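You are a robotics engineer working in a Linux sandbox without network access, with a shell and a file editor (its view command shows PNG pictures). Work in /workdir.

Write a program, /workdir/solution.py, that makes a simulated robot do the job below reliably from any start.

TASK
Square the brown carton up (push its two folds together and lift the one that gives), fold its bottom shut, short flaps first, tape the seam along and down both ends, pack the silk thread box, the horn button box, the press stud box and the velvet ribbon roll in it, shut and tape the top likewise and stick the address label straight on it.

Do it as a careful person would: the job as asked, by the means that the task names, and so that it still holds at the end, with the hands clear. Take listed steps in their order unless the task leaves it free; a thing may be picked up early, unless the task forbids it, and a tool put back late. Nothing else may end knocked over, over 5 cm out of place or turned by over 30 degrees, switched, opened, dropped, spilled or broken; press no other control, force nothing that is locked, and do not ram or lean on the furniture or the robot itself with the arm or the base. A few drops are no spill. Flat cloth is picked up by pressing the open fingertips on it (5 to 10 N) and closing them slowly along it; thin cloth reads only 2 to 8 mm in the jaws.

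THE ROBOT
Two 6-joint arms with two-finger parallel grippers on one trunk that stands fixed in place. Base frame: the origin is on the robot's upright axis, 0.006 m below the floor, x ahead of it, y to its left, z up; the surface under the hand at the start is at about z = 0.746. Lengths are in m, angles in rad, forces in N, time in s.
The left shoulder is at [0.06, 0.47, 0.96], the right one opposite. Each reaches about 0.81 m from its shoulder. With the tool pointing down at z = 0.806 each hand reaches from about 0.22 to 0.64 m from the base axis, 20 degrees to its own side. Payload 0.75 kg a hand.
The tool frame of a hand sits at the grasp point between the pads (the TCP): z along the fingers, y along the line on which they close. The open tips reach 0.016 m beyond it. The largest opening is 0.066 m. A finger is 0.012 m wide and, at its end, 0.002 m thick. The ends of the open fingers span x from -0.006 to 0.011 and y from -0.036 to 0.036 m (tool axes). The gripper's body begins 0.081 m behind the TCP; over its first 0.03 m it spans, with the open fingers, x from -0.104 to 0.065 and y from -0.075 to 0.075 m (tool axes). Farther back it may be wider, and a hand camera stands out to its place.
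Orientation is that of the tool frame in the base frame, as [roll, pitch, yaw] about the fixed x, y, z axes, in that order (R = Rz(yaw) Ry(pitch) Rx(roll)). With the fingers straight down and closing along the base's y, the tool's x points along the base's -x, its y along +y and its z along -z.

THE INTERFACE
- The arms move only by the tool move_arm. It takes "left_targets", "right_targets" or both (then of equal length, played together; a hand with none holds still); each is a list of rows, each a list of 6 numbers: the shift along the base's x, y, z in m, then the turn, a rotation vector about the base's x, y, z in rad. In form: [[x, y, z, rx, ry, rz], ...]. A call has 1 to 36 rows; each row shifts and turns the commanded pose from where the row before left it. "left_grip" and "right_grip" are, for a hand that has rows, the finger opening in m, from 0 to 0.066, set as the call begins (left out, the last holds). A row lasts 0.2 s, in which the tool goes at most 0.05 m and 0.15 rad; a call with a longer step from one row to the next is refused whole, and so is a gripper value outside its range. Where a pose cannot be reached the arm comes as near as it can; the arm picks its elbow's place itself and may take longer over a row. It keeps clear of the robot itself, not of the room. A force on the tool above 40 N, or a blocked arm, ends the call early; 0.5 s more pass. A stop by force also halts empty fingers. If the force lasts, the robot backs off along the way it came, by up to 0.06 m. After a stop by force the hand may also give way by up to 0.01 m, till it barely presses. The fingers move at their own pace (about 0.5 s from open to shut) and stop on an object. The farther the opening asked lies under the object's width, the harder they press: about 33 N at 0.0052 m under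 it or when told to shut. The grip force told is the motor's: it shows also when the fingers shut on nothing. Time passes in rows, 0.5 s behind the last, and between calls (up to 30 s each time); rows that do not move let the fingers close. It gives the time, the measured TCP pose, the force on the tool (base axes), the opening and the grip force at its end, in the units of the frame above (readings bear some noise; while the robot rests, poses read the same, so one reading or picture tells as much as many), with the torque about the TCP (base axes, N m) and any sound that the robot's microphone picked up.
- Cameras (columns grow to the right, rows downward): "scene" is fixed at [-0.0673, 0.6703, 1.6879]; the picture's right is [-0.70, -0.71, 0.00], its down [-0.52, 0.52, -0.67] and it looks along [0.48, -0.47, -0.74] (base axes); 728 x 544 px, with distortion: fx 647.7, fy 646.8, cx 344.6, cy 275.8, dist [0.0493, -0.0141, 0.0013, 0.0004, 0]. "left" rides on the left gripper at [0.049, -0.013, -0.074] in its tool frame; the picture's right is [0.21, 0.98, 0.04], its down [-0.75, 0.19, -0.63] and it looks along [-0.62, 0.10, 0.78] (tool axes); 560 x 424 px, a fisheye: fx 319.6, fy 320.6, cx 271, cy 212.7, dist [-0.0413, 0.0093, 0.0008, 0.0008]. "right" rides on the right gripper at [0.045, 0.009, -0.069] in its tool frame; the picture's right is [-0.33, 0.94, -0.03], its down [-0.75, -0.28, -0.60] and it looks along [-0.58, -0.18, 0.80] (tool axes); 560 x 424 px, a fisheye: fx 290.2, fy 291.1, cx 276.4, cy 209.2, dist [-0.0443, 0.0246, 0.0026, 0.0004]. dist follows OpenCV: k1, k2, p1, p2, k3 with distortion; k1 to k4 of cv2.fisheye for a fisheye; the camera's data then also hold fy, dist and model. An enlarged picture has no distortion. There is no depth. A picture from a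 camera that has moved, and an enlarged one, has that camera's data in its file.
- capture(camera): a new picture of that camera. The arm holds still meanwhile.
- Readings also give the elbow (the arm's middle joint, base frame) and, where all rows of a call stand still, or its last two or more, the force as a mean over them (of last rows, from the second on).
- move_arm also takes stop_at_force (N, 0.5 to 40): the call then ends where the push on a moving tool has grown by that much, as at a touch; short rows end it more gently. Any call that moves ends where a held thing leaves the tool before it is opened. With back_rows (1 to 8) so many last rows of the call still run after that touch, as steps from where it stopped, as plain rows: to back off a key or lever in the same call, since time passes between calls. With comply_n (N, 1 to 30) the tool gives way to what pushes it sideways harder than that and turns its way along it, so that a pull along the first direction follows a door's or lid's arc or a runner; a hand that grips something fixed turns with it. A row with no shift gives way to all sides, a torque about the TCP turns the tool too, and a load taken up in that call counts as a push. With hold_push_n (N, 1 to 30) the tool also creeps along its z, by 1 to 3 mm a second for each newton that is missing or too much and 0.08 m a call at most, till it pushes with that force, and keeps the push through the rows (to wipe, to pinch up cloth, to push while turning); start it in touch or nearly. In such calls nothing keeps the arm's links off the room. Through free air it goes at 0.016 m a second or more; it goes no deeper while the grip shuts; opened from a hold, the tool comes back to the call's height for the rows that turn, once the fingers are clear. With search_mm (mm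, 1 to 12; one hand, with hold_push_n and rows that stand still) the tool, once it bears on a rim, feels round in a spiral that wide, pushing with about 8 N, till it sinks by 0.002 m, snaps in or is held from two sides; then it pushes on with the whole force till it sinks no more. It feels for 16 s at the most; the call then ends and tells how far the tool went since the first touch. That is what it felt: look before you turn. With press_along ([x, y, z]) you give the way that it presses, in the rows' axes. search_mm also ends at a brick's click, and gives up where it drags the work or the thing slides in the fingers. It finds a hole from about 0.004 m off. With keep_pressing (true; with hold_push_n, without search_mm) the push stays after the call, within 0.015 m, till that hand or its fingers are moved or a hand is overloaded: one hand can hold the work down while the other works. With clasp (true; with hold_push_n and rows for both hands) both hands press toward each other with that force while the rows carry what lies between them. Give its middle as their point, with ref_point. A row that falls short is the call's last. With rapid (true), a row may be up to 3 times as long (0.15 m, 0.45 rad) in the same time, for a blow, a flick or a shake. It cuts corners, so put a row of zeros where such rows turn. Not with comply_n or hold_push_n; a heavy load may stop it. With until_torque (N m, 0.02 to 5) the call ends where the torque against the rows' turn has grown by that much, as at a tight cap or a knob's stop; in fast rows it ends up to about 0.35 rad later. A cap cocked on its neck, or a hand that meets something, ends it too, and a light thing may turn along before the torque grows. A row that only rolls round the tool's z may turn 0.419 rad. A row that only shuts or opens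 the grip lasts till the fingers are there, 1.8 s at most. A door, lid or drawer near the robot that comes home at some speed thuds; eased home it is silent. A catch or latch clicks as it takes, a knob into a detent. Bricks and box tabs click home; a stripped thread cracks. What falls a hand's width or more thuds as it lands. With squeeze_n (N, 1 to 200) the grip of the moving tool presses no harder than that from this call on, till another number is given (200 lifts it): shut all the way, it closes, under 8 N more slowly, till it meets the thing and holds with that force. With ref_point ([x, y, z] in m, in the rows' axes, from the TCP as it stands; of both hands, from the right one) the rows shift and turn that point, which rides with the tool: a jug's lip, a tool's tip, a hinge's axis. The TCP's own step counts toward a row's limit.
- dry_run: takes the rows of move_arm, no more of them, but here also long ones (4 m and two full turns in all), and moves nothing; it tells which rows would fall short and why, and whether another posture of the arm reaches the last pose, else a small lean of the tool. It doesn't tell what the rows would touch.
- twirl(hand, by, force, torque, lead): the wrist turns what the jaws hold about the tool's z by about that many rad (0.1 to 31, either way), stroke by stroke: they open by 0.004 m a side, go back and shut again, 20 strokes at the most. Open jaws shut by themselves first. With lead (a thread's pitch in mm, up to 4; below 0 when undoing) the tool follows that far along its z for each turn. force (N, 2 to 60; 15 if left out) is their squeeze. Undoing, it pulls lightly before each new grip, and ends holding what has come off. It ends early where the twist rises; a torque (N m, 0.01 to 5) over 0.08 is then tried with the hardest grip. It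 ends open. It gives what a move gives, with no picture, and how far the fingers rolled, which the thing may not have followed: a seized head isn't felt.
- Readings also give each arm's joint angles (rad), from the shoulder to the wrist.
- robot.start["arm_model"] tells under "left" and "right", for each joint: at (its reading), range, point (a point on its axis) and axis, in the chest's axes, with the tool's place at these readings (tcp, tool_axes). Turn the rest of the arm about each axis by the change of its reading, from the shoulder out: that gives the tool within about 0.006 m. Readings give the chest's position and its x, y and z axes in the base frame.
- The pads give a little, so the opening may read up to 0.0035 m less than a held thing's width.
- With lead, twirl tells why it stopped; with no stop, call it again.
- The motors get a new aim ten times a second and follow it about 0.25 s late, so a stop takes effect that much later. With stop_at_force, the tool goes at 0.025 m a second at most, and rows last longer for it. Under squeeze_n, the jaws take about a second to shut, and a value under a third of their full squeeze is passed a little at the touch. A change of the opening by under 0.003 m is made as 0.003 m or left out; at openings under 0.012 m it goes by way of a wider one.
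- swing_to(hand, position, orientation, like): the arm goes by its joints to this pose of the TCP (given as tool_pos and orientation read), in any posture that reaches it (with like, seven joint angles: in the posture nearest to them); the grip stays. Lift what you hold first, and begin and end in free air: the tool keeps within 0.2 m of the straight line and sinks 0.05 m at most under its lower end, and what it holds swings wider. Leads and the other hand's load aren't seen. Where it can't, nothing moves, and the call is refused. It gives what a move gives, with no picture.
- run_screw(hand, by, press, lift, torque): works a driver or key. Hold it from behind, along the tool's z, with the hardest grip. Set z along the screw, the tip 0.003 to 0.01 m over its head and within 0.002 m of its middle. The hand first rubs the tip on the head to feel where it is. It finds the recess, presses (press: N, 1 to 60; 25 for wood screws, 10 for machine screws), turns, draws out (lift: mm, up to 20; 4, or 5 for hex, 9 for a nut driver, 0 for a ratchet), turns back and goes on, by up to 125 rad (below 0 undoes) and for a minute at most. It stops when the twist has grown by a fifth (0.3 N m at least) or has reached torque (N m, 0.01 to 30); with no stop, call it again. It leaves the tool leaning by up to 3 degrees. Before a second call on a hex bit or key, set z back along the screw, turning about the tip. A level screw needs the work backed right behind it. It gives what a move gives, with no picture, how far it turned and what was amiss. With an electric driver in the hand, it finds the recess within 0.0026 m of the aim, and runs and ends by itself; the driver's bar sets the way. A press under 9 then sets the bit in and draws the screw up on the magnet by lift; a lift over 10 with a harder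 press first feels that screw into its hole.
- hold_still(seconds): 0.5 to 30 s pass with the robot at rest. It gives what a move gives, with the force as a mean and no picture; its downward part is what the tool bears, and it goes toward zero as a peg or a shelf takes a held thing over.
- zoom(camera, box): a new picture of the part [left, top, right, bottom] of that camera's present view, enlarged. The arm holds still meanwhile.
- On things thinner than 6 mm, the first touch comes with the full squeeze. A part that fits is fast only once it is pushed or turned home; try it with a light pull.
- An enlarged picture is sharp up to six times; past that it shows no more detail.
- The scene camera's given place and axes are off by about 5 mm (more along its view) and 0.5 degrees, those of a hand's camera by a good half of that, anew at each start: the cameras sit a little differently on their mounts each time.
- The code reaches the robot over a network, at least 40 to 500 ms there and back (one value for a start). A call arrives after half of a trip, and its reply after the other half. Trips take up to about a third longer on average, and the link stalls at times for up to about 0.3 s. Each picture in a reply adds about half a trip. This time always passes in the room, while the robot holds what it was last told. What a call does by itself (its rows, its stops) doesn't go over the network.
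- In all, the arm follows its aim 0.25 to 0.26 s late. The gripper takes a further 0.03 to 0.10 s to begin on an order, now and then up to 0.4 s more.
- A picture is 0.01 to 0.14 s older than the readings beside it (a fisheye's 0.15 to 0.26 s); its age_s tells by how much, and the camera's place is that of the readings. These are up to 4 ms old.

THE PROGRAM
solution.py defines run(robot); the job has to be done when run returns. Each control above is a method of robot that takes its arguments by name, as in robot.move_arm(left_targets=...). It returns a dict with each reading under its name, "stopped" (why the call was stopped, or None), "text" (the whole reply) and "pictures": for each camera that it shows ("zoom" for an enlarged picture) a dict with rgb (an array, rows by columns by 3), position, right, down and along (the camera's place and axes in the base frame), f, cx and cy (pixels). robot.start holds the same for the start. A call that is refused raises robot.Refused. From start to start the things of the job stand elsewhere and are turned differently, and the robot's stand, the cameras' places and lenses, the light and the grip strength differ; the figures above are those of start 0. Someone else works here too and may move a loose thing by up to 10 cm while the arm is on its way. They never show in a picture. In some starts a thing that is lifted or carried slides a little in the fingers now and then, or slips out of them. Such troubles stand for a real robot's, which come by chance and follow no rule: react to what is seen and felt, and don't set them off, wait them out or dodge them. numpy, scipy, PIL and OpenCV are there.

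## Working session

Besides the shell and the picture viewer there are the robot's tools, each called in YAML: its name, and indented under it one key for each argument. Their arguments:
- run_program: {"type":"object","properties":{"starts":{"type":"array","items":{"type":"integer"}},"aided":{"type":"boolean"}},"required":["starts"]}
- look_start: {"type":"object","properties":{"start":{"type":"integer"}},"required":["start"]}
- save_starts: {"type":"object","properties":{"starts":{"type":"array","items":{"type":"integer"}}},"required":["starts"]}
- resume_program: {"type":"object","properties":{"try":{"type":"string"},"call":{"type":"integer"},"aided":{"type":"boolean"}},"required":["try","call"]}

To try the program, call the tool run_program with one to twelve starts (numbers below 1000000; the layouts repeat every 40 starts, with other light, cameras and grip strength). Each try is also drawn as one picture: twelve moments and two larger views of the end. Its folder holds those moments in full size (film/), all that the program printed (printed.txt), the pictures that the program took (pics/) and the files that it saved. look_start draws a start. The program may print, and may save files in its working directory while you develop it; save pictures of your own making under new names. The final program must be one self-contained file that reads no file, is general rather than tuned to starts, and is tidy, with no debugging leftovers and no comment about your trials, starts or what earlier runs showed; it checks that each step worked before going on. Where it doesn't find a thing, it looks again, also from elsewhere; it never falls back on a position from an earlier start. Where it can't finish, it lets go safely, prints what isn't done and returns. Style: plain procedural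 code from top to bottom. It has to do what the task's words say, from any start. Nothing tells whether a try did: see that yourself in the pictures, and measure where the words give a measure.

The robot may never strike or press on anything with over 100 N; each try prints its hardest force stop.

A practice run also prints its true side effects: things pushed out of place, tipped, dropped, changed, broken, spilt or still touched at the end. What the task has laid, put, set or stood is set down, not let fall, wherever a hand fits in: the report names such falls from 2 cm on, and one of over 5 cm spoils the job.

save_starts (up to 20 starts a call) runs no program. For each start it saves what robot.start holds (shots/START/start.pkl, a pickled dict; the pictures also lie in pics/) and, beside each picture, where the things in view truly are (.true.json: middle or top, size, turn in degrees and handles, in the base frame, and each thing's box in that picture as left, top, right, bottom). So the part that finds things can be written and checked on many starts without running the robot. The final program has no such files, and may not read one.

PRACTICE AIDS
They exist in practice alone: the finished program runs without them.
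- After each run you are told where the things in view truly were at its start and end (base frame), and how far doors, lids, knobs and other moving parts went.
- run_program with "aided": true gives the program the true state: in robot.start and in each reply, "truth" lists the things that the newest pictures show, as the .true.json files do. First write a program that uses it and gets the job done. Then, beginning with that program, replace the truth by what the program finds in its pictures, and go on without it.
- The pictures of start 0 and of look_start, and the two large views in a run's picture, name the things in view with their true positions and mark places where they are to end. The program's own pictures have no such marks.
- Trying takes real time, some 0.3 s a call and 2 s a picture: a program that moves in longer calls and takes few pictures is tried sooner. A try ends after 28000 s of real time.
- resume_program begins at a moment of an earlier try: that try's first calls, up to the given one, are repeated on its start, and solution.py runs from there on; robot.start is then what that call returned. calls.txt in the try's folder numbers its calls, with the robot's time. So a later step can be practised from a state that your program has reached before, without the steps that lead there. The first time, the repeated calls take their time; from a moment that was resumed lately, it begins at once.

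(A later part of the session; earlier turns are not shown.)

```bash
cd /workdir && cat src/1_arm.py src/2_room.py src/3_things.py
```

```text
import math
from itertools import groupby, product

import cv2
import numpy as np
from scipy import ndimage
from scipy.linalg import block_diag
from scipy.spatial.transform import Rotation

X, Y, Z = np.eye(3)
DEG = np.pi / 180
SIDES = ("left", "right")
SHOULDER = {"left": np.array([0.06, 0.47, 0.96]), "right": np.array([0.06, -0.47, 0.96])}
MIRROR = {"left": np.array([-1, 1, 1, -1, 1, -1]), "right": np.ones(6)}
UPPER, BEND, FORE, HAND = 0.30585, 0.19595, 0.3, 0.1997
LOW = np.array([-3.0, -1.75, 0.36, -3.0, -1.78, -3.0])
HIGH = np.array([3.0, 1.21, 3.05, 3.0, 2.16, 3.0])
STIFFNESS = np.array([150, 265, 227, 60, 100, 10])
TIP = np.array([0.002, 0, 0.016])

BASE = {side: (SHOULDER[side], np.eye(3)) for side in SIDES}
ZERO = {side: np.zeros(6) for side in SIDES}
S = {}


class Trouble(Exception):
    """A step can't be done, or didn't work."""


# ---------------------------------------------------------------- geometry

def unit(v):
    v = np.asarray(v, float)
    return v / np.linalg.norm(v)


def rot(v):
    x, y, z = v
    a = math.sqrt(x * x + y * y + z * z) + 1e-12
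    k = np.array([[0, -z, y], [z, 0, -x], [-y, x, 0]]) / a
    return np.eye(3) + math.sin(a) * k + (1 - math.cos(a)) * k @ k


def rotvec(m):
    return Rotation.from_matrix(m).as_rotvec()


def frame(z, x):
    """Tool axes with the fingers along z and the camera's side toward x."""
    z = unit(z)
    x = unit(x - np.dot(x, z) * z)
    return np.column_stack([x, np.cross(z, x), z])


def spin(axis, degrees):
    return rot(axis * degrees * DEG)


def tool(tilt, heading, roll):
    """Tool axes that are tilted from straight down toward a heading; at roll 0 the camera is underneath."""
    return spin(Z, heading) @ spin(Y, 180 - tilt) @ spin(Z, roll)


def heading_of(v):
    return math.atan2(v[1], v[0]) / DEG


# ---------------------------------------------------------------- arms
# A pose is (place of the fingertips' middle, tool axes). BASE and ZERO hold where each arm truly stands
# and what its joint readings lack, as far as the cameras have shown.

def chain(q, shoulder, axes):
    """Elbow, wrist, fingertips and tool axes at these joint angles."""
    base = axes @ rot(Z * q[0])
    elbow = shoulder + base @ rot(Y * (q[1] + BEND)) @ Z * UPPER
    arm = base @ rot(Y * (q[1] + q[2]))
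    wrist = elbow + arm @ Z * FORE
    m = arm @ rot(Z * q[3]) @ rot(Y * q[4]) @ rot(Z * q[5])
    return elbow, wrist, wrist + m @ (Z * HAND + TIP), m


def forward(side, q):
    return chain(q, *BASE[side])


def as_read(side, q):
    """The pose that the robot takes the hand to have at these joint angles."""
    return chain(q - ZERO[side], SHOULDER[side], np.eye(3))[2:]


def arm_angles(wrist):
    """The first three joint angles for the wrist at a place, counted from the shoulder."""
    d = np.linalg.norm(wrist)
    e = math.acos((d * d - UPPER ** 2 - FORE ** 2) / (2 * UPPER * FORE))
    lift = math.acos(wrist[2] / d) - math.atan2(FORE * math.sin(e), UPPER + FORE * math.cos(e))
    return math.atan2(wrist[1], wrist[0]), lift - BEND, e + BEND


def within_range(side, q):
    return min((q - ZERO[side] - LOW).min(), (HIGH + ZERO[side] - q).min())


def posture(side, p, m, bend=0):
    """The joint angles that reach a pose, with the wrist bent down (1), up (-1) or either way; or None."""
    shoulder, axes = BASE[side]
    wrist = (p - m @ (Z * HAND + TIP) - shoulder) @ axes
    if not 0.05 < np.linalg.norm(wrist) < UPPER + FORE:
        return None
    q0, q1, q2 = arm_angles(wrist)
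    n = (axes @ rot(Z * q0) @ rot(Y * (q1 + q2))).T @ m
    for s in [bend] if bend else (1, -1):
        q = np.array([q0, q1, q2, math.atan2(s * n[1, 2], s * n[0, 2]),
                      s * math.atan2(math.hypot(n[0, 2], n[1, 2]), n[2, 2]), math.atan2(s * n[2, 1], -s * n[2, 0])])
        if within_range(side, q) > 0:
            return q
    return None


def next_posture(side, p, m, last):
    """The joint angles for a pose that the arm comes to from others without a jump, or None."""
    for bend in (np.sign(last[4]), -np.sign(last[4])):
        q = posture(side, p, m, bend)
        if q is not None and (np.abs(q - last).max() < 1.6 or abs(q[4]) + abs(last[4]) < 0.3 and np.abs(q - last).max() < 3):
            return q
    return None


def joints(side):
    return np.delete(np.array(S["reply"][side + "_joint angles"], float), 2) * MIRROR[side] + ZERO[side]


def pose(side):
    return forward(side, joints(side))[2:]


def aim(side):
    """Where the hand was last sent."""
    return S[side]["aim"]


def width(side):
    return S["reply"][side + "_grip_width"]


def reset_aim(side):
    """Take up the arm from where it stopped."""
    q, drag = joints(side), np.zeros(6)
    S[side] = dict(sent=as_read(side, q + lead(side, q, drag)), aim=pose(side), q=q, drag=drag, trim=np.zeros(6), known=False)


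def lead(side, q, drag):
    """By how much the joints must be led to make up for their sag and friction."""
    r = np.linalg.norm((forward(side, q)[1] - SHOULDER[side])[:2]) - 0.45
    sag = np.array([0, 24 + 62 * r, 6.3, 0, 0, 0])
    friction = np.array([3.4, 20 + 35 * r, 9 + 10 * r, 4, 5, 4])
    return (friction * drag - sag) / 1000


def pushing(side, p, m, force):
    """The pose to aim at so that the fingertips, held up at p, push with a force."""
    q = posture(side, p, m)
    if q is None:
        return p, m
    torque = np.array([(forward(side, q + d)[2] - p) @ force for d in np.eye(6) * 1e-5]) / 1e-5
    return forward(side, np.clip(q + torque / STIFFNESS, LOW + ZERO[side] + 0.001, HIGH + ZERO[side] - 0.001))[2:]


def step_between(a, b):
    return np.r_[(b[0] - b[1] @ TIP) - (a[0] - a[1] @ TIP), rotvec(b[1] @ a[1].T)]


def advance(side, arm, q):
    """Move an arm's aim on to these joint angles, and give the row that leads there."""
    drag = np.clip(arm["drag"] + (q - arm["q"]) / 0.002, -1, 1)
    trim = arm["trim"] * np.exp(-np.abs(q - arm["q"]).max() / 0.5)
    sent = as_read(side, np.clip(q + lead(side, q, drag) + trim, LOW - 0.04 + ZERO[side], HIGH + 0.005 + ZERO[side]))
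    row = step_between(arm["sent"], sent)
    arm.update(sent=sent, aim=forward(side, q)[2:], q=q, drag=drag, trim=trim)
    return row


def drive(routes, **options):
    """Take arms through lists of joint angles."""
    arms = {s: dict(S[s]) for s in routes}
    rows = {s: [] for s in routes}
    for qs in zip(*routes.values()):
        steps = {s: advance(s, arms[s], q) for s, q in zip(routes, qs)}
        parts = 1 + int(max(max(np.linalg.norm(v[:3]) / 0.049, np.linalg.norm(v[3:]) / 0.149) for v in steps.values()))
        for s in routes:
            rows[s] += [(steps[s] / parts).tolist()] * parts
    for i in range(0, max(map(len, rows.values())), 36):
        S["reply"] = S["robot"].move_arm(**{s + "_targets": rows[s][i:i + 36] for s in routes}, **options)
        if S["reply"]["stopped"] or "out of reach" in S["reply"]["text"]:
            for s in SIDES if S["reply"]["stopped"] else routes:
                reset_aim(s)
            raise Trouble(S["reply"]["stopped"] or "a hand fell short")
    for s, arm in arms.items():
        if arm["q"][4] * joints(s)[4] < -0.01:
            arm["q"] = joints(s)
    S.update(arms)


def move(left=None, right=None, step=0.025, turn=0.12, **options):
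    """Take one hand or both straight through lists of poses."""
    ways = {s: [aim(s), *way] for s, way in zip(SIDES, (left, right)) if way is not None}
    routes = {s: [S[s]["q"]] for s in ways}
    for legs in zip(*(zip(way, way[1:]) for way in ways.values())):
        legs = [(p0, m0, p - p0, rotvec(m @ m0.T)) for (p0, m0), (p, m) in legs]
        n = 1 + int(max(max(np.linalg.norm(dp) / step, np.linalg.norm(dm) / turn) for _, _, dp, dm in legs))
        for (s, (p, m, dp, dm)), k in product(zip(ways, legs), np.arange(1, n + 1) / n):
            q = next_posture(s, p + k * dp, rot(k * dm) @ m, routes[s][-1])
            if q is None:
                raise Trouble(f"the {s} hand can't reach {np.round(p + k * dp, 3)}")
            routes[s].append(q)
    drive({s: route[1:] for s, route in routes.items()}, **options)


def go(side, p, m=None, **options):
    move(**{side: [(p, aim(side)[1] if m is None else m)]}, **options)


def shift(side, by, **options):
    go(side, aim(side)[0] + by, **options)


def grip(side, opening, **options):
    move(**{side: [aim(side)] * 3, side + "_grip": opening}, **options)
    return width(side)


def settle(*sides, within=0.0025):
    """In free air, take out what is left between the aim and the reading."""
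    for _ in range(2):
        off = [s for s in sides if np.linalg.norm(aim(s)[0] - pose(s)[0]) > within]
        if not off:
            return
        for s in off:
            arm = S[s]
            arm["trim"] = np.clip(arm["trim"] + arm["q"] - joints(s), -0.08, 0.08)
            arm["q"] = joints(s)
        move(**{s: [aim(s)] for s in off})


def take_up(side, q=None):
    """Swing a free hand to joint angles, or to where it is; after that its commanded pose is known."""
    q = joints(side) if q is None else q
    p, m = as_read(side, q)
    S["reply"] = S["robot"].swing_to(hand=side, position=(p - m @ TIP).tolist(),
                                     orientation=Rotation.from_matrix(m).as_euler("xyz").tolist(),
                                     like=np.insert((q - ZERO[side]) * MIRROR[side], 2, 0).tolist())
    reset_aim(side)
    if S["reply"]["stopped"]:
        raise Trouble(S["reply"]["stopped"])
    S[side].update(sent=(p, m), aim=forward(side, q)[2:], drag=np.array([0, 1, 0.6, 0, 0, 0]), known=True)


def pin(side, force):
    """Press down, and keep pressing till the hand is moved."""
    move(**{side: [aim(side)] * 18}, hold_push_n=force, press_along=[0, 0, -1], keep_pressing=True)


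def unpin(side):
    shift(side, Z * 0.03, step=0.008)
    shift(side, Z * 0.02 - aim(side)[1][:, 2] * 0.035, step=0.015)
    take_up(side)


def wait(seconds):
    while seconds > 0:
        S["reply"] = S["robot"].hold_still(seconds=float(np.clip(seconds, 0.5, 30)))
        seconds -= 30


# ---------------------------------------------------------------- room to move
# A block is (middle, axes, half sizes). S["room"] names lists of blocks; S["held"] has those in each hand.

def block(o, m, low, high):
    """A block from two corners, in mm along the axes m from o."""
    low, high = np.array(low) / 1000, np.array(high) / 1000
    return o + m @ (low + high) / 2, m, (high - low) / 2


def moved(blocks, p, m):
    return [(p + m @ c, m @ k, half) for c, k, half in blocks]


STAND = [block(np.zeros(3), np.eye(3), *corners) for corners in (
    ((-300, -610, 775), (182, 610, 820)), ((-290, -50, 820), (-180, 50, 1600)),
    ((0, 415, 820), (115, 525, 960)), ((0, -525, 820), (115, -415, 960)))]
BODY = [block(-TIP, np.eye(3), *corners) for corners in (
    ((-26, -76, -98), (30, 76, -73)), ((-34, -25, -185), (25, 25, -98)), ((-110, -25, -137), (-34, 25, -93)),
    ((30, -28, -92), (68, 28, -62)), ((-45, -45, -245), (45, 45, -180)))]
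FINGER = np.array([(x, y, z) for z, xs, ys in (
    (16, (-4, 8), (0, 2)), (0, (-8, 12), (1, 9)), (-15, (-13, 17), (2, 16)), (-30, (-19, 24), (4, 23)),
    (-45, (-24, 35), (6, 27)), (-60, (-16, 26), (6, 27))) for x in xs for y in ys]) / 1000 - TIP
FINGER = np.vstack([FINGER, (FINGER[4:] + FINGER[:-4]) / 2])


def fingers(opening):
    finger = FINGER + Y * opening / 2
    return np.vstack([finger, finger * [1, -1, 1]])


def forearm(side, q):
    return block(forward(side, q)[0], rot(Z * q[0]) @ rot(Y * (q[1] + q[2])), (-35, -40, -30), (35, 40, 300))


def upper_arm(side, q):
    return block(SHOULDER[side], rot(Z * q[0]) @ rot(Y * q[1]), (-35, -45, -40), (35, 45, 340))


def arm_blocks(side, q, opening):
    wide = opening * 500
    jaws = [block(-TIP, np.eye(3), (low, -thick - wide, back), (high, thick + wide, front))
            for low, high, thick, back, front in ((-24, 35, 27, -73, -28), (-16, 20, 19, -28, -5), (-7, 11, 8, -5, 16))]
    return moved(BODY + jaws + S["held"][side], *forward(side, q)[2:]) + [forearm(side, q)]


def distance(points, blocks):
    """The least distance of points from blocks; below zero inside one."""
    if not blocks or not len(points):
        return 1.0
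    c, m, half = (np.array(v) for v in zip(*blocks))
    d = np.abs((points - c[:, None]) @ m) - half[:, None]
    deep = d.max(-1).min()
    return deep if deep < 0 else math.sqrt((np.maximum(d, 0) ** 2).sum(-1).min())


def apart(some, others):
    """The least gap between two lists of blocks, by their separating axes; below zero if they overlap."""
    if not some or not others:
        return 1.0
    c, m, a = (np.array(v)[:, None] for v in zip(*some))
    d, k, b = (np.array(v)[None] for v in zip(*others))
    r, t = m.swapaxes(2, 3) @ k, m.swapaxes(2, 3) @ (d - c)[..., None]
    a, b, s = a[..., None], b[:, :, None], np.abs(r) + 1e-6
    u, v = [1, 2, 0], [2, 0, 1]
    faces = np.maximum(np.abs(t) - a - (s * b).sum(3, keepdims=True),
                       np.abs((t * r).sum(2, keepdims=True)) - b - (s * a).sum(2, keepdims=True))
    edges = (np.abs(t[:, :, v] * r[:, :, u] - t[:, :, u] * r[:, :, v]) - a[:, :, u] * s[:, :, v] - a[:, :, v] * s[:, :, u]
             - b[..., u] * s[..., v] - b[..., v] * s[..., u]) / np.sqrt(np.maximum(1 - r * r, 1e-16))
    return np.maximum(faces, edges).max((2, 3)).min()


def other(side):
    return SIDES[side == "left"]


def blocks_but(*names):
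    return [b for name, blocks in S["room"].items() if name not in names for b in blocks]


def clearance(side, q, opening, touch=(), skip=(), near=(), beside=()):
    """The room round an arm. Its fingers and load may meet what touch names and the blocks near;
    beside are the other arm's blocks."""
    p, m = forward(side, q)[2:]
    tips, body, load = p + fingers(opening) @ m.T, [*moved(BODY, p, m), forearm(side, q)], moved(S["held"][side], p, m)
    untouched, robot = blocks_but(*touch, *skip), [(c, k, half + 0.01) for c, k, half in (*STAND, *beside)]
    return min(distance(tips, untouched + robot), apart(load, untouched + robot), apart(body, [*blocks_but(*skip), *near, *robot]),
               apart(body[:4] + load, [upper_arm(side, q)]))


def slack(side, q):
    """How far the joints are from their ends and the wrist from straight, as a length to compare with a clearance."""
    return min(within_range(side, q), abs(q[4]) - 0.1) * 0.1


def postures(side, poses):
    """The least slack and the joint angles along poses. The wrist bends the way that takes less turning, if it can."""
    found = [(-1.0, [])]
    for bend in (1, -1):
        qs = []
        for at in poses:
            q = next_posture(side, *at, qs[-1]) if qs else posture(side, *at, bend)
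            if q is None:
                break
            qs.append(q)
        else:
            found.append((min(slack(side, q) for q in qs), qs))
    return max(found, key=lambda f: min(f[0], 0.02) - 0.0001 * sum(abs(q[3]) for q in f[1][:1]))


def margin(side, poses, opening=0.0, near=None, **options):
    """The least room that an arm has along poses; below zero if it can't go there."""
    least, qs = postures(side, poses)
    for q, blocks in zip(qs, near or [()] * len(qs)):
        least = min(least, clearance(side, q, opening, near=blocks, **options))
        if least < -0.005:
            break
    return least


def resting(side):
    """The blocks of an arm where it is."""
    return arm_blocks(side, S[side]["q"], width(side))


def choose(what, options, score, enough=0.015, least=0.002):
    """The first option that leaves enough room, or else the one that leaves most."""
    best, most = None, least
    for option in options:
        room = score(option)
        if room > most:
            best, most = option, room
        if room >= enough:
            break
    if best is None:
        raise Trouble(f"there is no room to {what}")
    return best


def choose_pair(what, options, way, score, opening=0.0, enough=0.015):
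    """An option for each hand, such that both have room and their ways keep apart."""
    good = {}
    for side in SIDES:
        good[side] = []
        for option in options[side]:
            room = min(score(side, option), enough)
            if room > 0:
                good[side].append((room, option, postures(side, way(side, option))[1]))
            if sum(found[0] >= enough for found in good[side]) >= 25:
                break

    def together(pair):
        left, right = pair
        apart = min(clearance("left", a, 0.0, skip=S["room"], beside=arm_blocks("right", b, opening))
                    for a, b in zip(left[2], right[2]))
        return min(left[0], right[0], apart)

    ranked = [list(enumerate(sorted(good[side], key=lambda found: -found[0])[:25])) for side in SIDES]
    pairs = sorted(product(*ranked), key=lambda pair: pair[0][0] + pair[1][0])
    left, right = choose(what, ((a[1], b[1]) for a, b in pairs), together, enough)
    return {"left": left[1], "right": right[1]}


def hold(side, name=None, blocks=(), at=None):
    """Note what a hand carries, from its blocks in the room while the hand is at a pose."""
    p, m = at or pose(side)
    S["load"][side], S["held"][side] = name, moved(blocks, -m.T @ p, m.T)


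def travel(side, way, opening=None):
    """Go through free air to the first of some poses, by a detour if the direct line is too tight."""
    if not S[side]["known"]:
        take_up(side)
    ahead = postures(side, way)[1] or postures(side, way[:1])[1]
    if not ahead:
        raise Trouble(f"the {side} hand can't reach {np.round(way[0][0], 3)}")
    start, end = S[side]["q"], ahead[0]
    beside = resting(other(side))
    wide = max(width(side), opening or 0)
    ends = [(q, clearance(side, q, wide, beside=beside) - 0.004) for q in (start, end)]

    def route(vias):
        stops = [start, *vias, end]
        return [q for a, b in zip(stops, stops[1:]) for q in np.linspace(a, b, int(np.abs(b - a).max() / 0.08) + 2)[1:]]

    def spare(qs):
        least = 1.0
        for q in qs[::3] + qs[1::3] + qs[2::3]:
            wanted = min(0.035, *(room + 0.04 * np.abs(q - e).max() for e, room in ends))
            least = min(least, clearance(side, q, wide, beside=beside) - wanted)
            if least < -0.015:
                break
        return least

    def raised(q, by):
        wrist = forward(side, q)[1] - SHOULDER[side] + Z * by
        return np.r_[arm_angles(wrist * min(1, 0.56 / np.linalg.norm(wrist))), q[3:]]

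    def detours():
        yield []
        for by in (0.05, 0.1, 0.17, 0.25, 0.35):
            yield [raised((start + end) / 2, by)]
            yield [raised(start, by), raised(end, by)]
        random = np.random.default_rng(0)
        for spread in np.linspace(0.2, 0.9, 200):
            vias = [np.clip(raised(q, 0.12) + random.normal(0, spread, 6) * [0.5, 0.5, 0.5, 1, 0.6, 1], LOW + 0.15, HIGH - 0.15)
                    for q in (start, end)]
            if all(abs(q[4]) > 0.2 for q in vias):
                yield vias

    qs = choose(f"move the {side} hand", map(route, detours()), spare, enough=0, least=-0.015)
    # Rows can't be trusted to lead through a straight wrist.
    for _, part in groupby([q for q in qs[:-1] if abs(q[4]) > 0.15] + qs[-1:], lambda q: q[4] > 0):
        part = list(part)
        if part[0][4] * S[side]["q"][4] < 0:
            take_up(side, part[0])
        drive({side: part}, **({} if opening is None else {side + "_grip": opening}))


# ---------------------------------------------------------------- the things of the job
# The standing carton has x across the seam, y along it and z up, from the middle of its walls.
# Its walls and upper flaps count round from +x; a flap's angle is 0 upright and 90 shut.

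BOARD = np.array([0.18, 0.43])
HALF = np.array([0.0765, 0.1065])
HINGE = np.array([0.0505, 0.0465])
FLAP, CARD = 0.075, 0.0035
LID = HINGE[0] + CARD / 2
FLAPS = ("far flap", "left flap", "near flap", "right flap")
CARTON = ("walls", *FLAPS)
GOODS = {"silk thread box": (85, 45, 32), "horn button box": (60, 48, 30), "press stud box": (70, 42, 26),
         "velvet ribbon roll": (52, 52, 28)}
HANDLE, ROLLER, ROLLER_RADIUS = np.array([-0.03, -0.017, 0.016]), np.array([0.141, -0.051, 0.029]), 0.012
GUN_GRASP = tool(36, 0, 180)


def wall_frame(c, k, i, shear):
    """The middle of a wall, and axes with x out of its outer face and z up."""
    return c + k @ spin(Z, 90 * i + shear * (1 - i % 2)) @ X * HALF[i % 2], k @ spin(Z, 90 * i + shear * (i % 2))


def flap_frame(c, k, i, angle):
    """The middle of a flap's crease, and axes with x out of its outer face and z toward its edge."""
    o, m = wall_frame(c, k, i, S["shear"])
    return o + m[:, 2] * HINGE[i % 2], m @ spin(Y, -angle)


def flap_block(c, k, i, angle):
    wide = HALF[1 - i % 2] * 1000 - 1
    return block(*flap_frame(c, k, i, angle), (-2, -wide, 0), (2, wide, FLAP * 1000))


def note_carton(c, k, flaps, shear=0.0):
    S.update(carton=(c, k), flaps=list(flaps), shear=shear)
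    wide, high, depth = 1000 * HALF[::-1], 1000 * HINGE, 1000 * (c - S["board"][0])[2]
    S["room"]["walls"] = [block(*wall_frame(c, k, i, shear), (-2, -wide[i % 2], -depth), (2, wide[i % 2], high[i % 2]))
                          for i in range(4)]
    for i, name in enumerate(FLAPS):
        S["room"][name] = [flap_block(c, k, i, flaps[i])]


def note_flaps(angles):
    note_carton(*S["carton"], [angles.get(i, a) for i, a in enumerate(S["flaps"])], S["shear"])


def flat_block(o, k):
    return block(o, k, (-126, -362, 0), (126, 0, 12))


def tube_block(c, k):
    return c, k, np.r_[HALF + CARD / 2, HINGE[0] + FLAP]


def closed_block(c, k):
    return block(c, k, (-79, -109, -126), (79, 109, 53))


def gun_blocks(g, m):
    return [block(g, m, *corners) for corners in (
        ((-20, -24, 0), (90, 40, 58)), ((3, -47, 0), (67, 63, 58)), ((-153, -32, 12), (-20, -2, 46)),
        ((60, -63, 0), (153, -25, 58)))]


def ground(p):
    """The place under a point, on the board or on the table beside it."""
    o, b = S["board"]
    return np.r_[p[:2], o[2] - 0.012 * np.any(np.abs((p - o) @ b)[:2] > BOARD)]
```

```bash
cd /workdir && cat src/4_sight.py
```

```text
# ---------------------------------------------------------------- cameras
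# S["errors"] has, for each camera, its shift and turn on its mount; for a hand's camera there follow
# its arm's joint offsets and the shift and turn of that arm's base.

PART = {"left": slice(0, 18), "right": slice(18, 36), "scene": slice(36, 42)}
ARM_SPREAD = np.array([3, 3, 3, 4, 4, 4, 15, 7, 7, 35, 30, 30, 3, 2, 2, 5, 6, 1]) / 1000
ERROR_SPREAD = np.r_[ARM_SPREAD, ARM_SPREAD, [0.007] * 3, [0.009] * 3]
STRAY = np.repeat([0.0007, 0.002], 3)


def note_errors(errors):
    S["errors"] = errors
    for side in SIDES:
        e = errors[PART[side]]
        ZERO[side], BASE[side] = e[6:12], (SHOULDER[side] + e[12:15], rot(e[15:]))


def placed(camera, errors):
    """A camera with the place and axes that follow from these errors."""
    name, (p, m), (o, b) = camera["name"], camera["mount"], (np.zeros(3), np.eye(3))
    e = errors[PART[name]]
    if name in SIDES:
        o, b = chain(camera["joints"] + e[6:12], SHOULDER[name] + e[12:15], rot(e[15:]))[2:]
    return dict(camera, position=o + b @ (p + e[:3]), axes=b @ rot(e[3:6]) @ m)


def prepared(name, picture):
    """A picture with its camera's true place, its slopes of brightness, and what the robot hides in it."""
    p, m = np.array(picture["position"]), np.column_stack([picture[axis] for axis in ("right", "down", "along")])
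    camera = dict(picture, name=name, mount=(p, m), robot=STAND + [upper_arm(side, joints(side)) for side in SIDES])
    free = np.ones(picture["rgb"].shape[:2], np.float32)
    for side in SIDES:
        if side != name:
            camera["robot"] += arm_blocks(side, joints(side), width(side))
            continue
        o, b = as_read(side, joints(side))
        camera.update(mount=((p - o) @ b, b.T @ m), joints=joints(side) - ZERO[side])
        for finger in np.split(fingers(width(side)), 2):
            cv2.fillConvexPoly(free, cv2.convexHull(project(dict(camera, axes=m), o + finger @ b.T).astype(np.int32)), 0)
    camera["free"] = cv2.erode(free, np.ones((13, 13)), borderValue=0)
    camera["shade"] = np.log(cv2.GaussianBlur(np.float32(picture["rgb"]), (0, 0), 1.0) + 15)
    camera["slopes"] = [cv2.Sobel(camera["shade"], -1, *order) / 8 * camera["free"][..., None] for order in ((1, 0), (0, 1))]
    return placed(camera, S["errors"])


def look(*names, at=None, span=0.2):
    """New pictures of these cameras, and an enlarged one of the scene round a point if it is in view."""
    wait(0.5)
    cameras = [prepared(name, S["robot"].capture(camera=name)["pictures"][name]) for name in names]
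    if at is not None:
        scene = S["scene"]
        size, middle = np.array(scene["free"].shape[::-1]), project(scene, at)
        half = size / size[1] * min(size[1] / 2, span * scene["f"] / np.linalg.norm(at - scene["position"]))
        if np.all(middle > 0) and np.all(middle < size):
            middle = np.clip(middle, half, size - half)
            box = np.r_[middle - half, middle + half].astype(int).tolist()
            cameras.append(prepared("scene", S["robot"].zoom(camera="scene", box=box)["pictures"]["zoom"]))
    return cameras


def project(camera, points):
    x, y, z = np.moveaxis((points - camera["position"]) @ camera["axes"], -1, 0)
    k = camera.get("dist")
    if camera.get("model") == "fisheye":
        r = np.hypot(x, y) + 1e-12
        t = np.minimum(np.arctan2(r, z), 1.5)
        s = t * (1 + k[0] * t ** 2 + k[1] * t ** 4 + k[2] * t ** 6 + k[3] * t ** 8) / r
        x, y = x * s, y * s
    else:
        x, y = x / np.maximum(z, 1e-3), y / np.maximum(z, 1e-3)
        if k is not None:
            r = np.minimum(x * x + y * y, 1.2)
            s = 1 + k[0] * r + k[1] * r ** 2 + k[4] * r ** 3
            x, y = x * s + 2 * k[2] * x * y + k[3] * (r + 2 * x * x), y * s + k[2] * (r + 2 * y * y) + 2 * k[3] * x * y
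    return np.stack([camera["cx"] + camera["f"] * x, camera["cy"] + camera.get("fy", camera["f"]) * y], -1)


def sample(image, pixels):
    return cv2.remap(image, pixels.astype(np.float32), None, cv2.INTER_LINEAR)


# ---------------------------------------------------------------- fitting edges to pictures
# Edges are an array of short strokes, each a pair of points.

def strokes(*chains):
    """Edges along chains of corners, which are given in mm."""
    found = []
    for corners in map(np.array, chains):
        for a, b in zip(corners, corners[1:]):
            n = max(1, round(np.linalg.norm(b - a) / 7))
            found.append((a + np.outer((np.arange(n) + 0.5) / n, b - a))[:, None] + np.outer([0, 1], unit(b - a)))
    return np.vstack(found) / 1000


def hidden(eye, points, blocks):
    """Which points lie behind blocks."""
    if not blocks:
        return np.zeros(len(points), bool)
    c, m, half = (np.array(v) for v in zip(*blocks))
    start, ray = (eye - c[:, None]) @ m, (points - eye) @ m + 1e-12
    ends = (-half[:, None] - start) / ray, (half[:, None] - start) / ray
    enter, leave = np.minimum(*ends).max(-1), np.maximum(*ends).min(-1)
    return ((enter < leave) & (leave > 0) & (enter < 1 - 0.007 / np.linalg.norm(points - eye, axis=1))).any(0)


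def in_view(camera, points, blocks):
    free = sample(camera["free"], project(camera, points)[None])[0] > 0.9
    return free & ~hidden(camera["position"], points, [*blocks, *camera["robot"]])


def trace(camera, edges):
    """Where strokes lie in a picture, and their normals there."""
    pixels, ahead = project(camera, edges).swapaxes(0, 1)
    return pixels, (ahead - pixels)[:, ::-1] * [-1, 1] / np.linalg.norm(ahead - pixels, axis=1, keepdims=True)


def crossings(camera, pixels, normals, reach, signed):
    """How clearly an edge crosses each normal, from 0 to 1, at each pixel within reach.
    A signed edge must get brighter along the normal."""
    places = pixels[:, None] + normals[:, None] * np.arange(-reach, reach + 1)[:, None]
    gx, gy = (sample(slope, places) for slope in camera["slopes"])
    nx, ny = normals.T[..., None, None]
    across, along = gx * nx + gy * ny, gy * nx - gx * ny
    steep = across[..., 0] if signed else np.abs(across).max(-1)
    clear = np.maximum(steep - 1.5 * np.abs(along).max(-1), 0) * (steep >= ndimage.maximum_filter1d(steep, 3))
    return clear / (clear + (0.04 if signed else 0.012))


def fit(model, mean, cov, signed=False, rounds=3):
    """Bring edges onto those in the pictures. model(values) lists (camera, edges, hiding blocks) for each picture;
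    mean and cov tell what is known of the values. Gives the new mean and cov, and how clearly each stroke was found."""
    root, random, n = np.linalg.cholesky(cov), np.random.default_rng(0), len(mean)
    u, info, found = np.zeros(n), np.eye(n), np.zeros(1)
    for scope, thin in ((1, 3), (0.3, 1), (0.1, 1))[:rounds]:
        views, *nudged = (model(mean + root @ (u + d)) for d in np.vstack([np.zeros(n), np.eye(n) * 0.01]))
        rows, traced = [], []
        for i, (camera, edges, blocks) in enumerate(views):
            seen = np.flatnonzero(in_view(camera, edges[::thin, 0], blocks)) * thin
            if len(seen):
                pixels, normals = trace(camera, edges[seen])
                rows.append(np.column_stack([((project(v[i][0], v[i][1][seen, 0]) - pixels) * normals).sum(1) * 100 for v in nudged]))
                traced.append((camera, pixels, normals))
        if not rows:
            break
        slope = np.vstack(rows)
        reach = int(min(90, 8 + 2.5 * scope * np.percentile(np.linalg.norm(slope, axis=1), 90)))
        clear = np.vstack([crossings(*t, reach, signed) for t in traced])
        peaks = np.argsort(-clear)[:, :8]
        clear, peaks = np.take_along_axis(clear, peaks, 1), peaks - reach
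        steps, each = np.arange(-reach, reach + 1)[:, None], np.arange(len(slope))
        tries = random.normal(0, scope, (2000, n)) * np.linspace(0, 1.6, 2000)[:, None] ** 0.5

        def look_up(table):
            return table[each, np.clip(np.rint(tries @ slope.T), -reach, reach).astype(int) + reach]

        for blur, keep in ((reach / 10 + 1.5, 40), (reach / 25 + 1.5, 16), (1.2, 8)):
            near = clear[:, None] * np.exp(-0.5 * np.float32((peaks[:, None] - steps) / blur) ** 2)
            pull, weight = np.take_along_axis(peaks, near.argmax(2), 1), near.max(2)
            weight[:, [0, -1]] = 0
            for _ in range(4):
                tries = tries[np.argsort(((tries + u) ** 2).sum(1) - 2 * look_up(weight).sum(1))[:keep]]
                weighted = look_up(weight)[:, None] * slope.T / (2 * blur) ** 2
                infos = weighted @ slope + np.eye(n)
                tries = np.linalg.solve(infos, weighted @ look_up(pull)[..., None] - u[:, None])[..., 0]
        u, info, found = u + tries[0], infos[0], look_up(weight)[0]
    return mean + root @ u, root @ np.linalg.inv(info) @ root.T, found


def oblong(x, y, z, middle=(0, 0)):
    return [(middle[0] + i * x, middle[1] + j * y, z) for i, j in ((1, 1), (-1, 1), (-1, -1), (1, -1), (1, 1))]


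def circle(radius, z, middle=(0, 0)):
    return [(middle[0] + radius * math.cos(a), middle[1] + radius * math.sin(a), z) for a in np.linspace(0, 2 * np.pi, 37)]


def put(edges, o, m):
    return o + edges @ m.T


# These two have the dark board to their left. The flat carton is counted from the middle of its left fold.
BOARD_EDGES = strokes(oblong(*BOARD * 1000, 0), oblong(*BOARD * 1000, -12))
FLAT_EDGES = strokes([(126, -4, 6), (126, -146, 8)], [(126.5, -154, 13), (126.5, -356, 13)], [(0, 1.5, 7), (46, 1.5, 7)],
                     [(54, -2.3, 7.5), (120, -2.3, 7.5)], [(120, -357, 13), (54, -357, 13)], [(46, -361, 12.5), (0, -361, 12.5)],
                     [(120, -147.3, 12.5), (54, -147.3, 12.5)], [(54, -152.6, 13), (120, -152.6, 13)])
FLAT_EDGES = np.vstack([FLAT_EDGES, FLAT_EDGES[:, ::-1] * [-1, 1, 1]])


def standing(v):
    """A place and level axes from x, y, z and a turn."""
    return np.array(v[:3]), rot(Z * v[3])


def best_fit(model, seeds, cov, signed=False):
    """The best fit from several first guesses."""
    fits = sorted((fit(model, seed, cov, signed, 1) for seed in seeds), key=lambda f: -(f[2] - 0.2).sum())
    return max((fit(model, f[0], cov, signed) for f in fits[:3]), key=lambda f: (f[2] - 0.2).sum())


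def match(views):
    """How well edges lie on those in the pictures as they are."""
    total = 0.0
    for camera, edges, blocks in views:
        seen = in_view(camera, edges[:, 0], blocks)
        if seen.any():
            total += (crossings(camera, *trace(camera, edges[seen]), 3, False)[:, 1:-1].max(1) - 0.25).sum()
    return total


# ---------------------------------------------------------------- finding things
# A shape gives a thing's edges and blocks from its x, y, z, turn and further values.
# A hue is a direction in the plane of red against green and blue against green.

EYE, GAZE = np.array([0.045, 0, -0.087]), unit([-0.45, 0, 0.9])
HUES = dict(zip(GOODS, np.array([(0.22, 0.3), (-0.24, -0.33), (-0.12, 0.26), (0.8, -0.15)])))
GUN_EDGES = strokes(circle(54.2, 54.3, (36, 8.7)), circle(37.8, 54.3, (36, 8.7)), oblong(65, 11, 42.8, (-87, -17.7)))
LABEL_EDGES = strokes(oblong(57, 38, 0))
FLAP_EDGES = [strokes([(0, -y, 4), (0, -y, 75), (0, y, 75), (0, y, 4)]) for y in (104, 74)]
WALL_EDGES = [[strokes([(1, -y, z), (1, y, z), (1, y, -low), (1, -y, -low)]) for y, z, low in walls]
              for walls in (((107, 50.5, 52), (77, 46.5, 50)), ((107, 50.5, 125.5), (77, 46.5, 123)))]


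def watch(side, target, far, turn=0, tilts=(20, 10, 30, 0)):
    """Take a free hand to where its camera sees a point from its own side."""
    heading = heading_of(target - SHOULDER[side]) + turn
    poses = ((target - m @ (EYE + GAZE * (far + more)), m) for more in (0, 0.06, -0.06, 0.12) for m in (
        tool(tilt, heading + swing, 0) for swing, tilt in product((0, 20, -20, 40, -40), tilts)))
    travel(side, [choose("look", poses, lambda at: margin(side, [at], 0.066, beside=resting(other(side))))], 0.066)


def rest(*sides):
    """Take hands out of the way, to where they overlook the work place."""
    for side in sides:
        watch(side, S["place"][0] + Z * 0.02, 0.55 if side == "left" else 0.38)


def chroma(camera, points):
    shade = sample(camera["shade"], project(camera, points))
    return shade[..., ::2] - shade[..., 1:2] - S["cast"][camera["name"]]


def tinted_spots(cameras, hue, around, blocks):
    """The likeliest places, level with a point and round it, of something that has a hue."""
    grid = around + np.moveaxis(np.mgrid[-0.3:0.3:0.005, -0.6:0.6:0.005, :1], 0, -1)[:, :, 0]
    votes = np.zeros(grid.shape[:2])
    for camera in cameras:
        tint = chroma(camera, grid)
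        tinted = tint @ unit(hue) > np.maximum(0.5 * np.linalg.norm(hue), 0.9 * np.linalg.norm(tint, axis=2))
        if tinted.any():
            votes[tinted] += in_view(camera, grid[tinted], blocks)
    votes = ndimage.gaussian_filter(votes, 4.5) - 0.7 * ndimage.gaussian_filter(votes, 12)
    peaks = (votes == ndimage.maximum_filter(votes, 7)) & (votes > 0.01)
    return grid[peaks][np.argsort(-votes[peaks])[:3]]


def round_about(mean):
    return [np.r_[mean[:4] + [x, y, 0, turn], mean[4:]] for x, y, turn in
            product(np.arange(-0.09, 0.1, 0.045), np.arange(-0.09, 0.1, 0.045), (-0.25, 0, 0.25))]


def shown(cameras, shape, blocks):
    """The model of a shape in pictures, among other blocks."""
    def model(v):
        edges, own = shape(v)
        return [(camera, edges, [*own, *blocks]) for camera in cameras]
    return model


def looks(what, target, *sides, span=0.2):
    """Pictures of a place: first from where the hands are, then with these free hands taken elsewhere."""
    yield look(*SIDES, at=target, span=span)
    for far, turn in ((0.3, 0), (0.36, 40), (0.42, -40)):
        for side in sides:
            watch(side, target, far + 0.12 * (len(sides) - 1) * (side == "left"), turn)
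        yield look(*SIDES, at=target, span=span + 0.1)
    raise Trouble(f"the {what} can't be found")


def locate(what, shape, mean, spread, least, own, *sides, signed=False):
    """Fit a shape where it is thought to be, or else round about; own names its blocks in the room."""
    for cameras in looks(what, shape(mean)[0].mean((0, 1)), *sides):
        for seeds in ([mean], round_about(mean)):
            v, _, found = best_fit(shown(cameras, shape, blocks_but("leaflet", "board", *own)), seeds, np.diag(spread) ** 2, signed)
            if found.mean() > least and len(found) > 30:
                return v


def table_model(cameras, flat):
    """The board, and the flat carton if asked, as the cameras see them. The values are the errors,
    the board's place and turn, the carton's x, y and turn, and a stray shift and turn of the camera."""
    def model(v):
        edges = [put(BOARD_EDGES, *standing(v[42:46]))] + [put(FLAT_EDGES, *standing(v[[46, 47, 44, 48]]))] * flat
        errors = v[:42] + np.tile(np.r_[v[49:], np.zeros(12)], 3)[:42]
        board = block(*standing(v[42:46]), (-179, -429, -12), (179, 429, 0))
        return [(placed(camera, errors), np.vstack(edges), [board]) for camera in cameras]
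    return model


def find_board():
    """First values for the table's model, from a look over the whole table."""
    middle = np.array([0.45, -0.2, 0.752])
    cov = np.diag(np.r_[ERROR_SPREAD, 0.025, 0.025, 0.01, 0.05, 0.02, 0.02, 0.08, STRAY] ** 2)
    watch("left", middle + Y * 0.25, 0.45, tilts=(0, 10))
    watch("right", middle - Y * 0.05, 0.5, -30, (0, 10))
    for cameras in looks("board with the flat carton", middle, *SIDES, span=1):
        seeds = (np.r_[S["errors"], middle + [x, y, 0], turn, np.zeros(9)] for x, y, turn in
                 product(np.arange(-0.09, 0.1, 0.06), np.arange(-0.3, 0.25, 0.06), np.arange(-0.3, 0.31, 0.12)))
        v = best_fit(table_model(cameras, False), seeds, cov, True)[0]
        o, b = standing(v[42:46])
        seeds = (np.r_[v[:46], seed[[0, 1, 3]], v[49:]] for seed in round_about(np.r_[o + b[:, 1] * 0.18, v[45]]))
        v, _, found = best_fit(table_model(cameras, True), seeds, cov, True)
        if found.mean() > 0.45:
            return np.r_[S["errors"], v[42:]], cov, cameras


def viewing_poses(side):
    """A round of very different postures in which a hand's camera sees the flat carton."""
    o, k = S["flat"]
    random, found = np.random.default_rng(1), []
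    for _ in range(3000):
        m = tool(*random.uniform([0, -180, -180], [85, 180, 180]))
        p = o - k[:, 1] * random.uniform(*((0, 0.1) if side == "left" else (0.1, 0.3))) - m @ (EYE + GAZE * random.uniform(0.27, 0.42))
        if len(found) < 60 and (m @ GAZE)[2] < -0.6 and p[2] > o[2] + 0.13 and margin(side, [(p, m)], 0.066, beside=resting(other(side))) > 0.02:
            found.append(postures(side, [(p, m)])[1][0])
    picked = [S[side]["q"]]
    for _ in range(9):
        picked.append(max(found, key=lambda q: np.linalg.norm((q - picked) * [2, 2, 2, 1, 1, 0.5], axis=1).min()))
    return [forward(side, q)[2:] for q in sorted(picked[1:], key=lambda q: q[5])]


def survey():
    """Find the board, and learn the errors of cameras and arms from many views of it."""
    def note_table():
        note_errors(v[:42])
        o, b = S["board"] = standing(v[42:46])
        S["flat"] = standing(v[[46, 47, 44, 48]])
        S["room"].update(board=[block(o, b, (-200, -600, -100), (600, 600, 0))],
                         leaflet=[block(o + b @ [0.2, 0, -0.012], b @ spin(Y, 30), (0, -280, 0), (100, 340, 300))])

    def learn(cameras):
        new = fit(table_model(cameras, True), np.r_[v[:49], 0 * STRAY], block_diag(cov[:49, :49], np.diag(STRAY ** 2)), True)
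        return new[:2] if new[2].mean() > 0.35 else (v, cov)

    note_errors(np.zeros(42))
    S["scene"] = prepared("scene", S["robot"].start["pictures"]["scene"])
    S["room"] = {"board": [block(np.zeros(3), np.eye(3), (200, -900, 600), (900, 600, 850))]}
    v, cov, cameras = find_board()
    for camera in cameras[1::-1]:
        v, cov = learn([camera])
    note_table()
    o, b = S["board"]
    for side in SIDES[::-1]:
        travel(other(side), [(SHOULDER[other(side)] * [5, 1.2, 1.1], tool(0, 0, 0))])
        for i, at in enumerate(viewing_poses(side)):
            travel(side, [at])
            own, *enlarged = look(side, at=None if i % 3 else o + b[:, 1] * (i - 3) * 0.09, span=0.25)
            v, cov = learn([own])
            cameras += enlarged
    v, cov = learn(cameras[2:])
    note_table()
    S["scene"], *cameras = (placed(camera, v) for camera in (S["scene"], *cameras[:3]))
    bare = put(strokes(oblong(160, 410, 0))[:, 0], *S["board"])
    S["cast"] = dict.fromkeys(PART, 0)
    for camera in cameras:
        S["cast"][camera["name"]] = np.median(chroma(camera, bare[None, in_view(camera, bare, [])])[0], axis=0)


def values(o, m):
    return np.r_[o, heading_of(m[:, 1]) * DEG - np.pi / 2]


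def find_flat():
    S["flat"] = standing(locate("flat carton", lambda v: (put(FLAT_EDGES, *standing(v)), []), values(*S["flat"]),
                                [0.015, 0.015, 0.0005, 0.08], 0.45, CARTON, "right", signed=True))
    S["room"]["walls"] = [flat_block(*S["flat"])]


def find_gun():
    S["gun"] = standing(locate("tape gun", lambda v: (put(GUN_EDGES, *standing(v)), []), values(ground(S["gun"][0]), S["gun"][1]),
                               [0.015, 0.015, 0.001, 0.1], 0.55, ["gun"], "right"))
    S["room"]["gun"] = gun_blocks(*S["gun"])


def find_roller():
    """See how the tape gun sits in the jaws."""
    held, S["held"]["right"] = S["held"]["right"], []
    model = shown(look("right", at=pose("right")[0] - Z * 0.07), lambda v: (put(put(GUN_EDGES, *gun_in_jaws(v)), *pose("right")), []), [])
    S["held"]["right"] = held
    v, _, found = best_fit(model, [np.r_[0, 0, 0, Y * swivel * DEG] for swivel in range(-18, 19, 6)],
                           np.diag([0.003, 0.001, 0.003, 0.02, 0.06, 0.02]) ** 2)
    if found.mean() < 0.35:
        raise Trouble("the tape gun can't be seen in the hand")
    note_gun(*gun_in_jaws(v))


def find_label():
    S["label"] = standing(locate("address label", lambda v: (put(LABEL_EDGES[:, ::-1], *standing(v)), []), values(*S["label"]),
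                                 [0.015, 0.015, 0.001, 0.08], 0.45, ["label", "feeder"], "left", signed=True))
    S["room"].update(feeder=[block(*S["label"], (-38, -60, -75), (85, 60, 1))], label=[block(*S["label"], (-58, -38, -3), (57, 38, 2))])


def find_good(name, side):
    """Find one of the goods by its colour, and fit its outline."""
    half = np.array(GOODS[name]) / 2
    x, y, z = half * [1, 1, 2]
    if "roll" in name:
        edges, cores = strokes(circle(x, z), circle(x, 0)), [(Z * z / 2, spin(Z, a), half * [0.72, 0.72, 1]) for a in (0, 30, 60)]
    else:
        edges = strokes(oblong(x, y, z), oblong(0.9 * x, 0.73 * y, z), oblong(x, y, 0), *zip(oblong(x, y, 0)[1:], oblong(x, y, z)[1:]))
        cores = [(Z * z / 2, np.eye(3), half)]

    def shape(v):
        return put(edges * v[4], *standing(v)), moved([(c * v[4] / 1000, k, h * v[4] / 1000) for c, k, h in cores], *standing(v))

    last = S["room"].pop(name, [])
    around = ground(last[0][0] if last else S["label"][0] - X * 0.08) + Z * 0.02
    blocks = blocks_but("leaflet", "board")
    for cameras in looks(name, around, side):
        seeds = [np.r_[ground(spot), turn, 1] for spot in tinted_spots(cameras, HUES[name], around, blocks)
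                 for turn in np.arange(0, 3, 9 if "roll" in name else 0.4)]
        seeds += [np.r_[values(ground(c), k), size[0] * 1000 / x] for c, k, size in last]
        if seeds:
            spread = [0.012, 0.012, 0.002, 0.001 if "roll" in name else 0.15, 0.04]
            v, _, found = best_fit(shown(cameras, shape, blocks), seeds, np.diag(spread) ** 2)
            if found.mean() > 0.45 and len(found) > 25:
                o, k = standing(v)
                S["room"][name] = [(o + Z * z * v[4] / 2000, k, half * v[4] / 1000)]
                return


def tube_shape(c, k, shear, flaps, bottom_open):
    """Edges and thin blocks of the carton with its upper flaps at these angles."""
    edges, blocks = [], []
    for i, angle in enumerate(flaps):
        o, m = wall_frame(c, k, i, shear)
        hinge, axes = o + m[:, 2] * HINGE[i % 2], m @ spin(Y, -angle)
        wide, high = 1000 * HALF[1 - i % 2], 1000 * HINGE[i % 2]
        edges += [put(FLAP_EDGES[i % 2], hinge, axes), put(WALL_EDGES[bottom_open][i % 2], o, m)]
        blocks += [block(hinge, axes, (-0.2, 4 - wide, 1), (0.2, wide - 4, 73)),
                   block(o, m, (-0.2, -wide, -high - 73 * bottom_open), (0.2, wide, high))]
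    return np.vstack(edges), blocks


def find_lying():
    """Find the opened carton as it lies on its lower long wall."""
    o, k = S["flat"]

    def lying(v):
        c, m = standing(v)
        return c + m @ spin(X, -v[4]) @ Z * HALF[0], m @ spin(Y, -90), v[4]

    def shape(v):
        return tube_shape(*lying(v), v[5:], True)

    seeds = [np.r_[values(o + k @ [0, y - HALF[1], CARD / 2], k), shear, 0, 0, 0, 0]
             for y, shear in product(np.arange(-0.08, 0.09, 0.04), range(-15, 61, 15))]
    for cameras in looks("opened carton", lying(seeds[0])[0] + k[:, 1] * 0.08, *SIDES):
        v, _, found = best_fit(shown(cameras, shape, blocks_but("leaflet", "board", *CARTON)), seeds,
                               np.diag([0.02, 0.02, 0.0005, 0.12, 8, 4, 4, 4, 4]) ** 2)
        if found.mean() > 0.35:
            return lying(v)


def find_carton(*free):
    """Find the standing carton and the angles of its upper flaps."""
    c, k = S["carton"]
    bottom_open = bool(c[2] - S["board"][0][2] > 0.09)
    spread = np.array([0.015, 0.015, 0.0005, 0.1, 6 if bottom_open else 1, 10, 10, 10, 10])
    mean = np.r_[values(c, k), S["shear"], S["flaps"]]
    for cameras in looks("carton", c + Z * 0.02, *free):
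        model = shown(cameras, lambda v: tube_shape(*standing(v), v[4], v[5:], bottom_open), blocks_but("leaflet", "board", *CARTON))
        for seeds in ([mean], round_about(mean)):
            v = best_fit(model, seeds, np.diag(spread) ** 2)[0]
            for i in range(5, 9):
                v[i] = max([v[i], *range(-78, 112, 3)], key=lambda angle: match(model(np.r_[v[:i], angle, v[i + 1:]])) - 0.05 * abs(angle - mean[i]))
            v, _, found = fit(model, v, np.diag(spread / 3) ** 2)
            if found.mean() > 0.35:
                return note_carton(np.r_[v[:2], c[2]], standing(v)[1], v[5:], v[4])


def gun_in_jaws(v):
    """The gun's place and axes in the hand, once it has shifted and turned about the pads."""
    axes = rot(v[3:]) @ GUN_GRASP.T
    return v[:3] - TIP - axes @ (HANDLE - GUN_GRASP @ TIP), axes


def note_gun(g, axes):
    S["roller"], S["room"]["gun"] = (g + axes @ ROLLER, axes), []
    S["load"]["right"], S["held"]["right"] = "gun", gun_blocks(g, axes)


def seen_tape(cameras):
    """How much more orange than the card beside it the seam is, from 35 mm down one end to as far down the other."""
    c, k = S["carton"]
    end = HALF[1] + CARD / 2
    stops = [(sign * end, LID - down, sign * Y) for sign, down in product((-1, 1), (0.013, 0.024, 0.035))]
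    stops += [(y, LID, Z) for y in np.linspace(-0.095, 0.095, 11)]
    found = []
    for y, z, normal in stops:
        points = c + np.array([(x, y, z) for x in (-0.01, -0.005, 0.005, 0.01, -0.055, -0.045, 0.045, 0.055)]) @ k.T
        tints = [chroma(camera, points[None])[0] @ [0.5, -0.85] for camera in cameras
                 if unit(camera["position"] - points[0]) @ k @ normal > 0.25 and in_view(camera, points, blocks_but("leaflet", "board", *CARTON)).all()]
        found.append(max((tint[:4].mean() - tint[4:].mean() for tint in tints), default=np.nan))
    return np.array(found)
```

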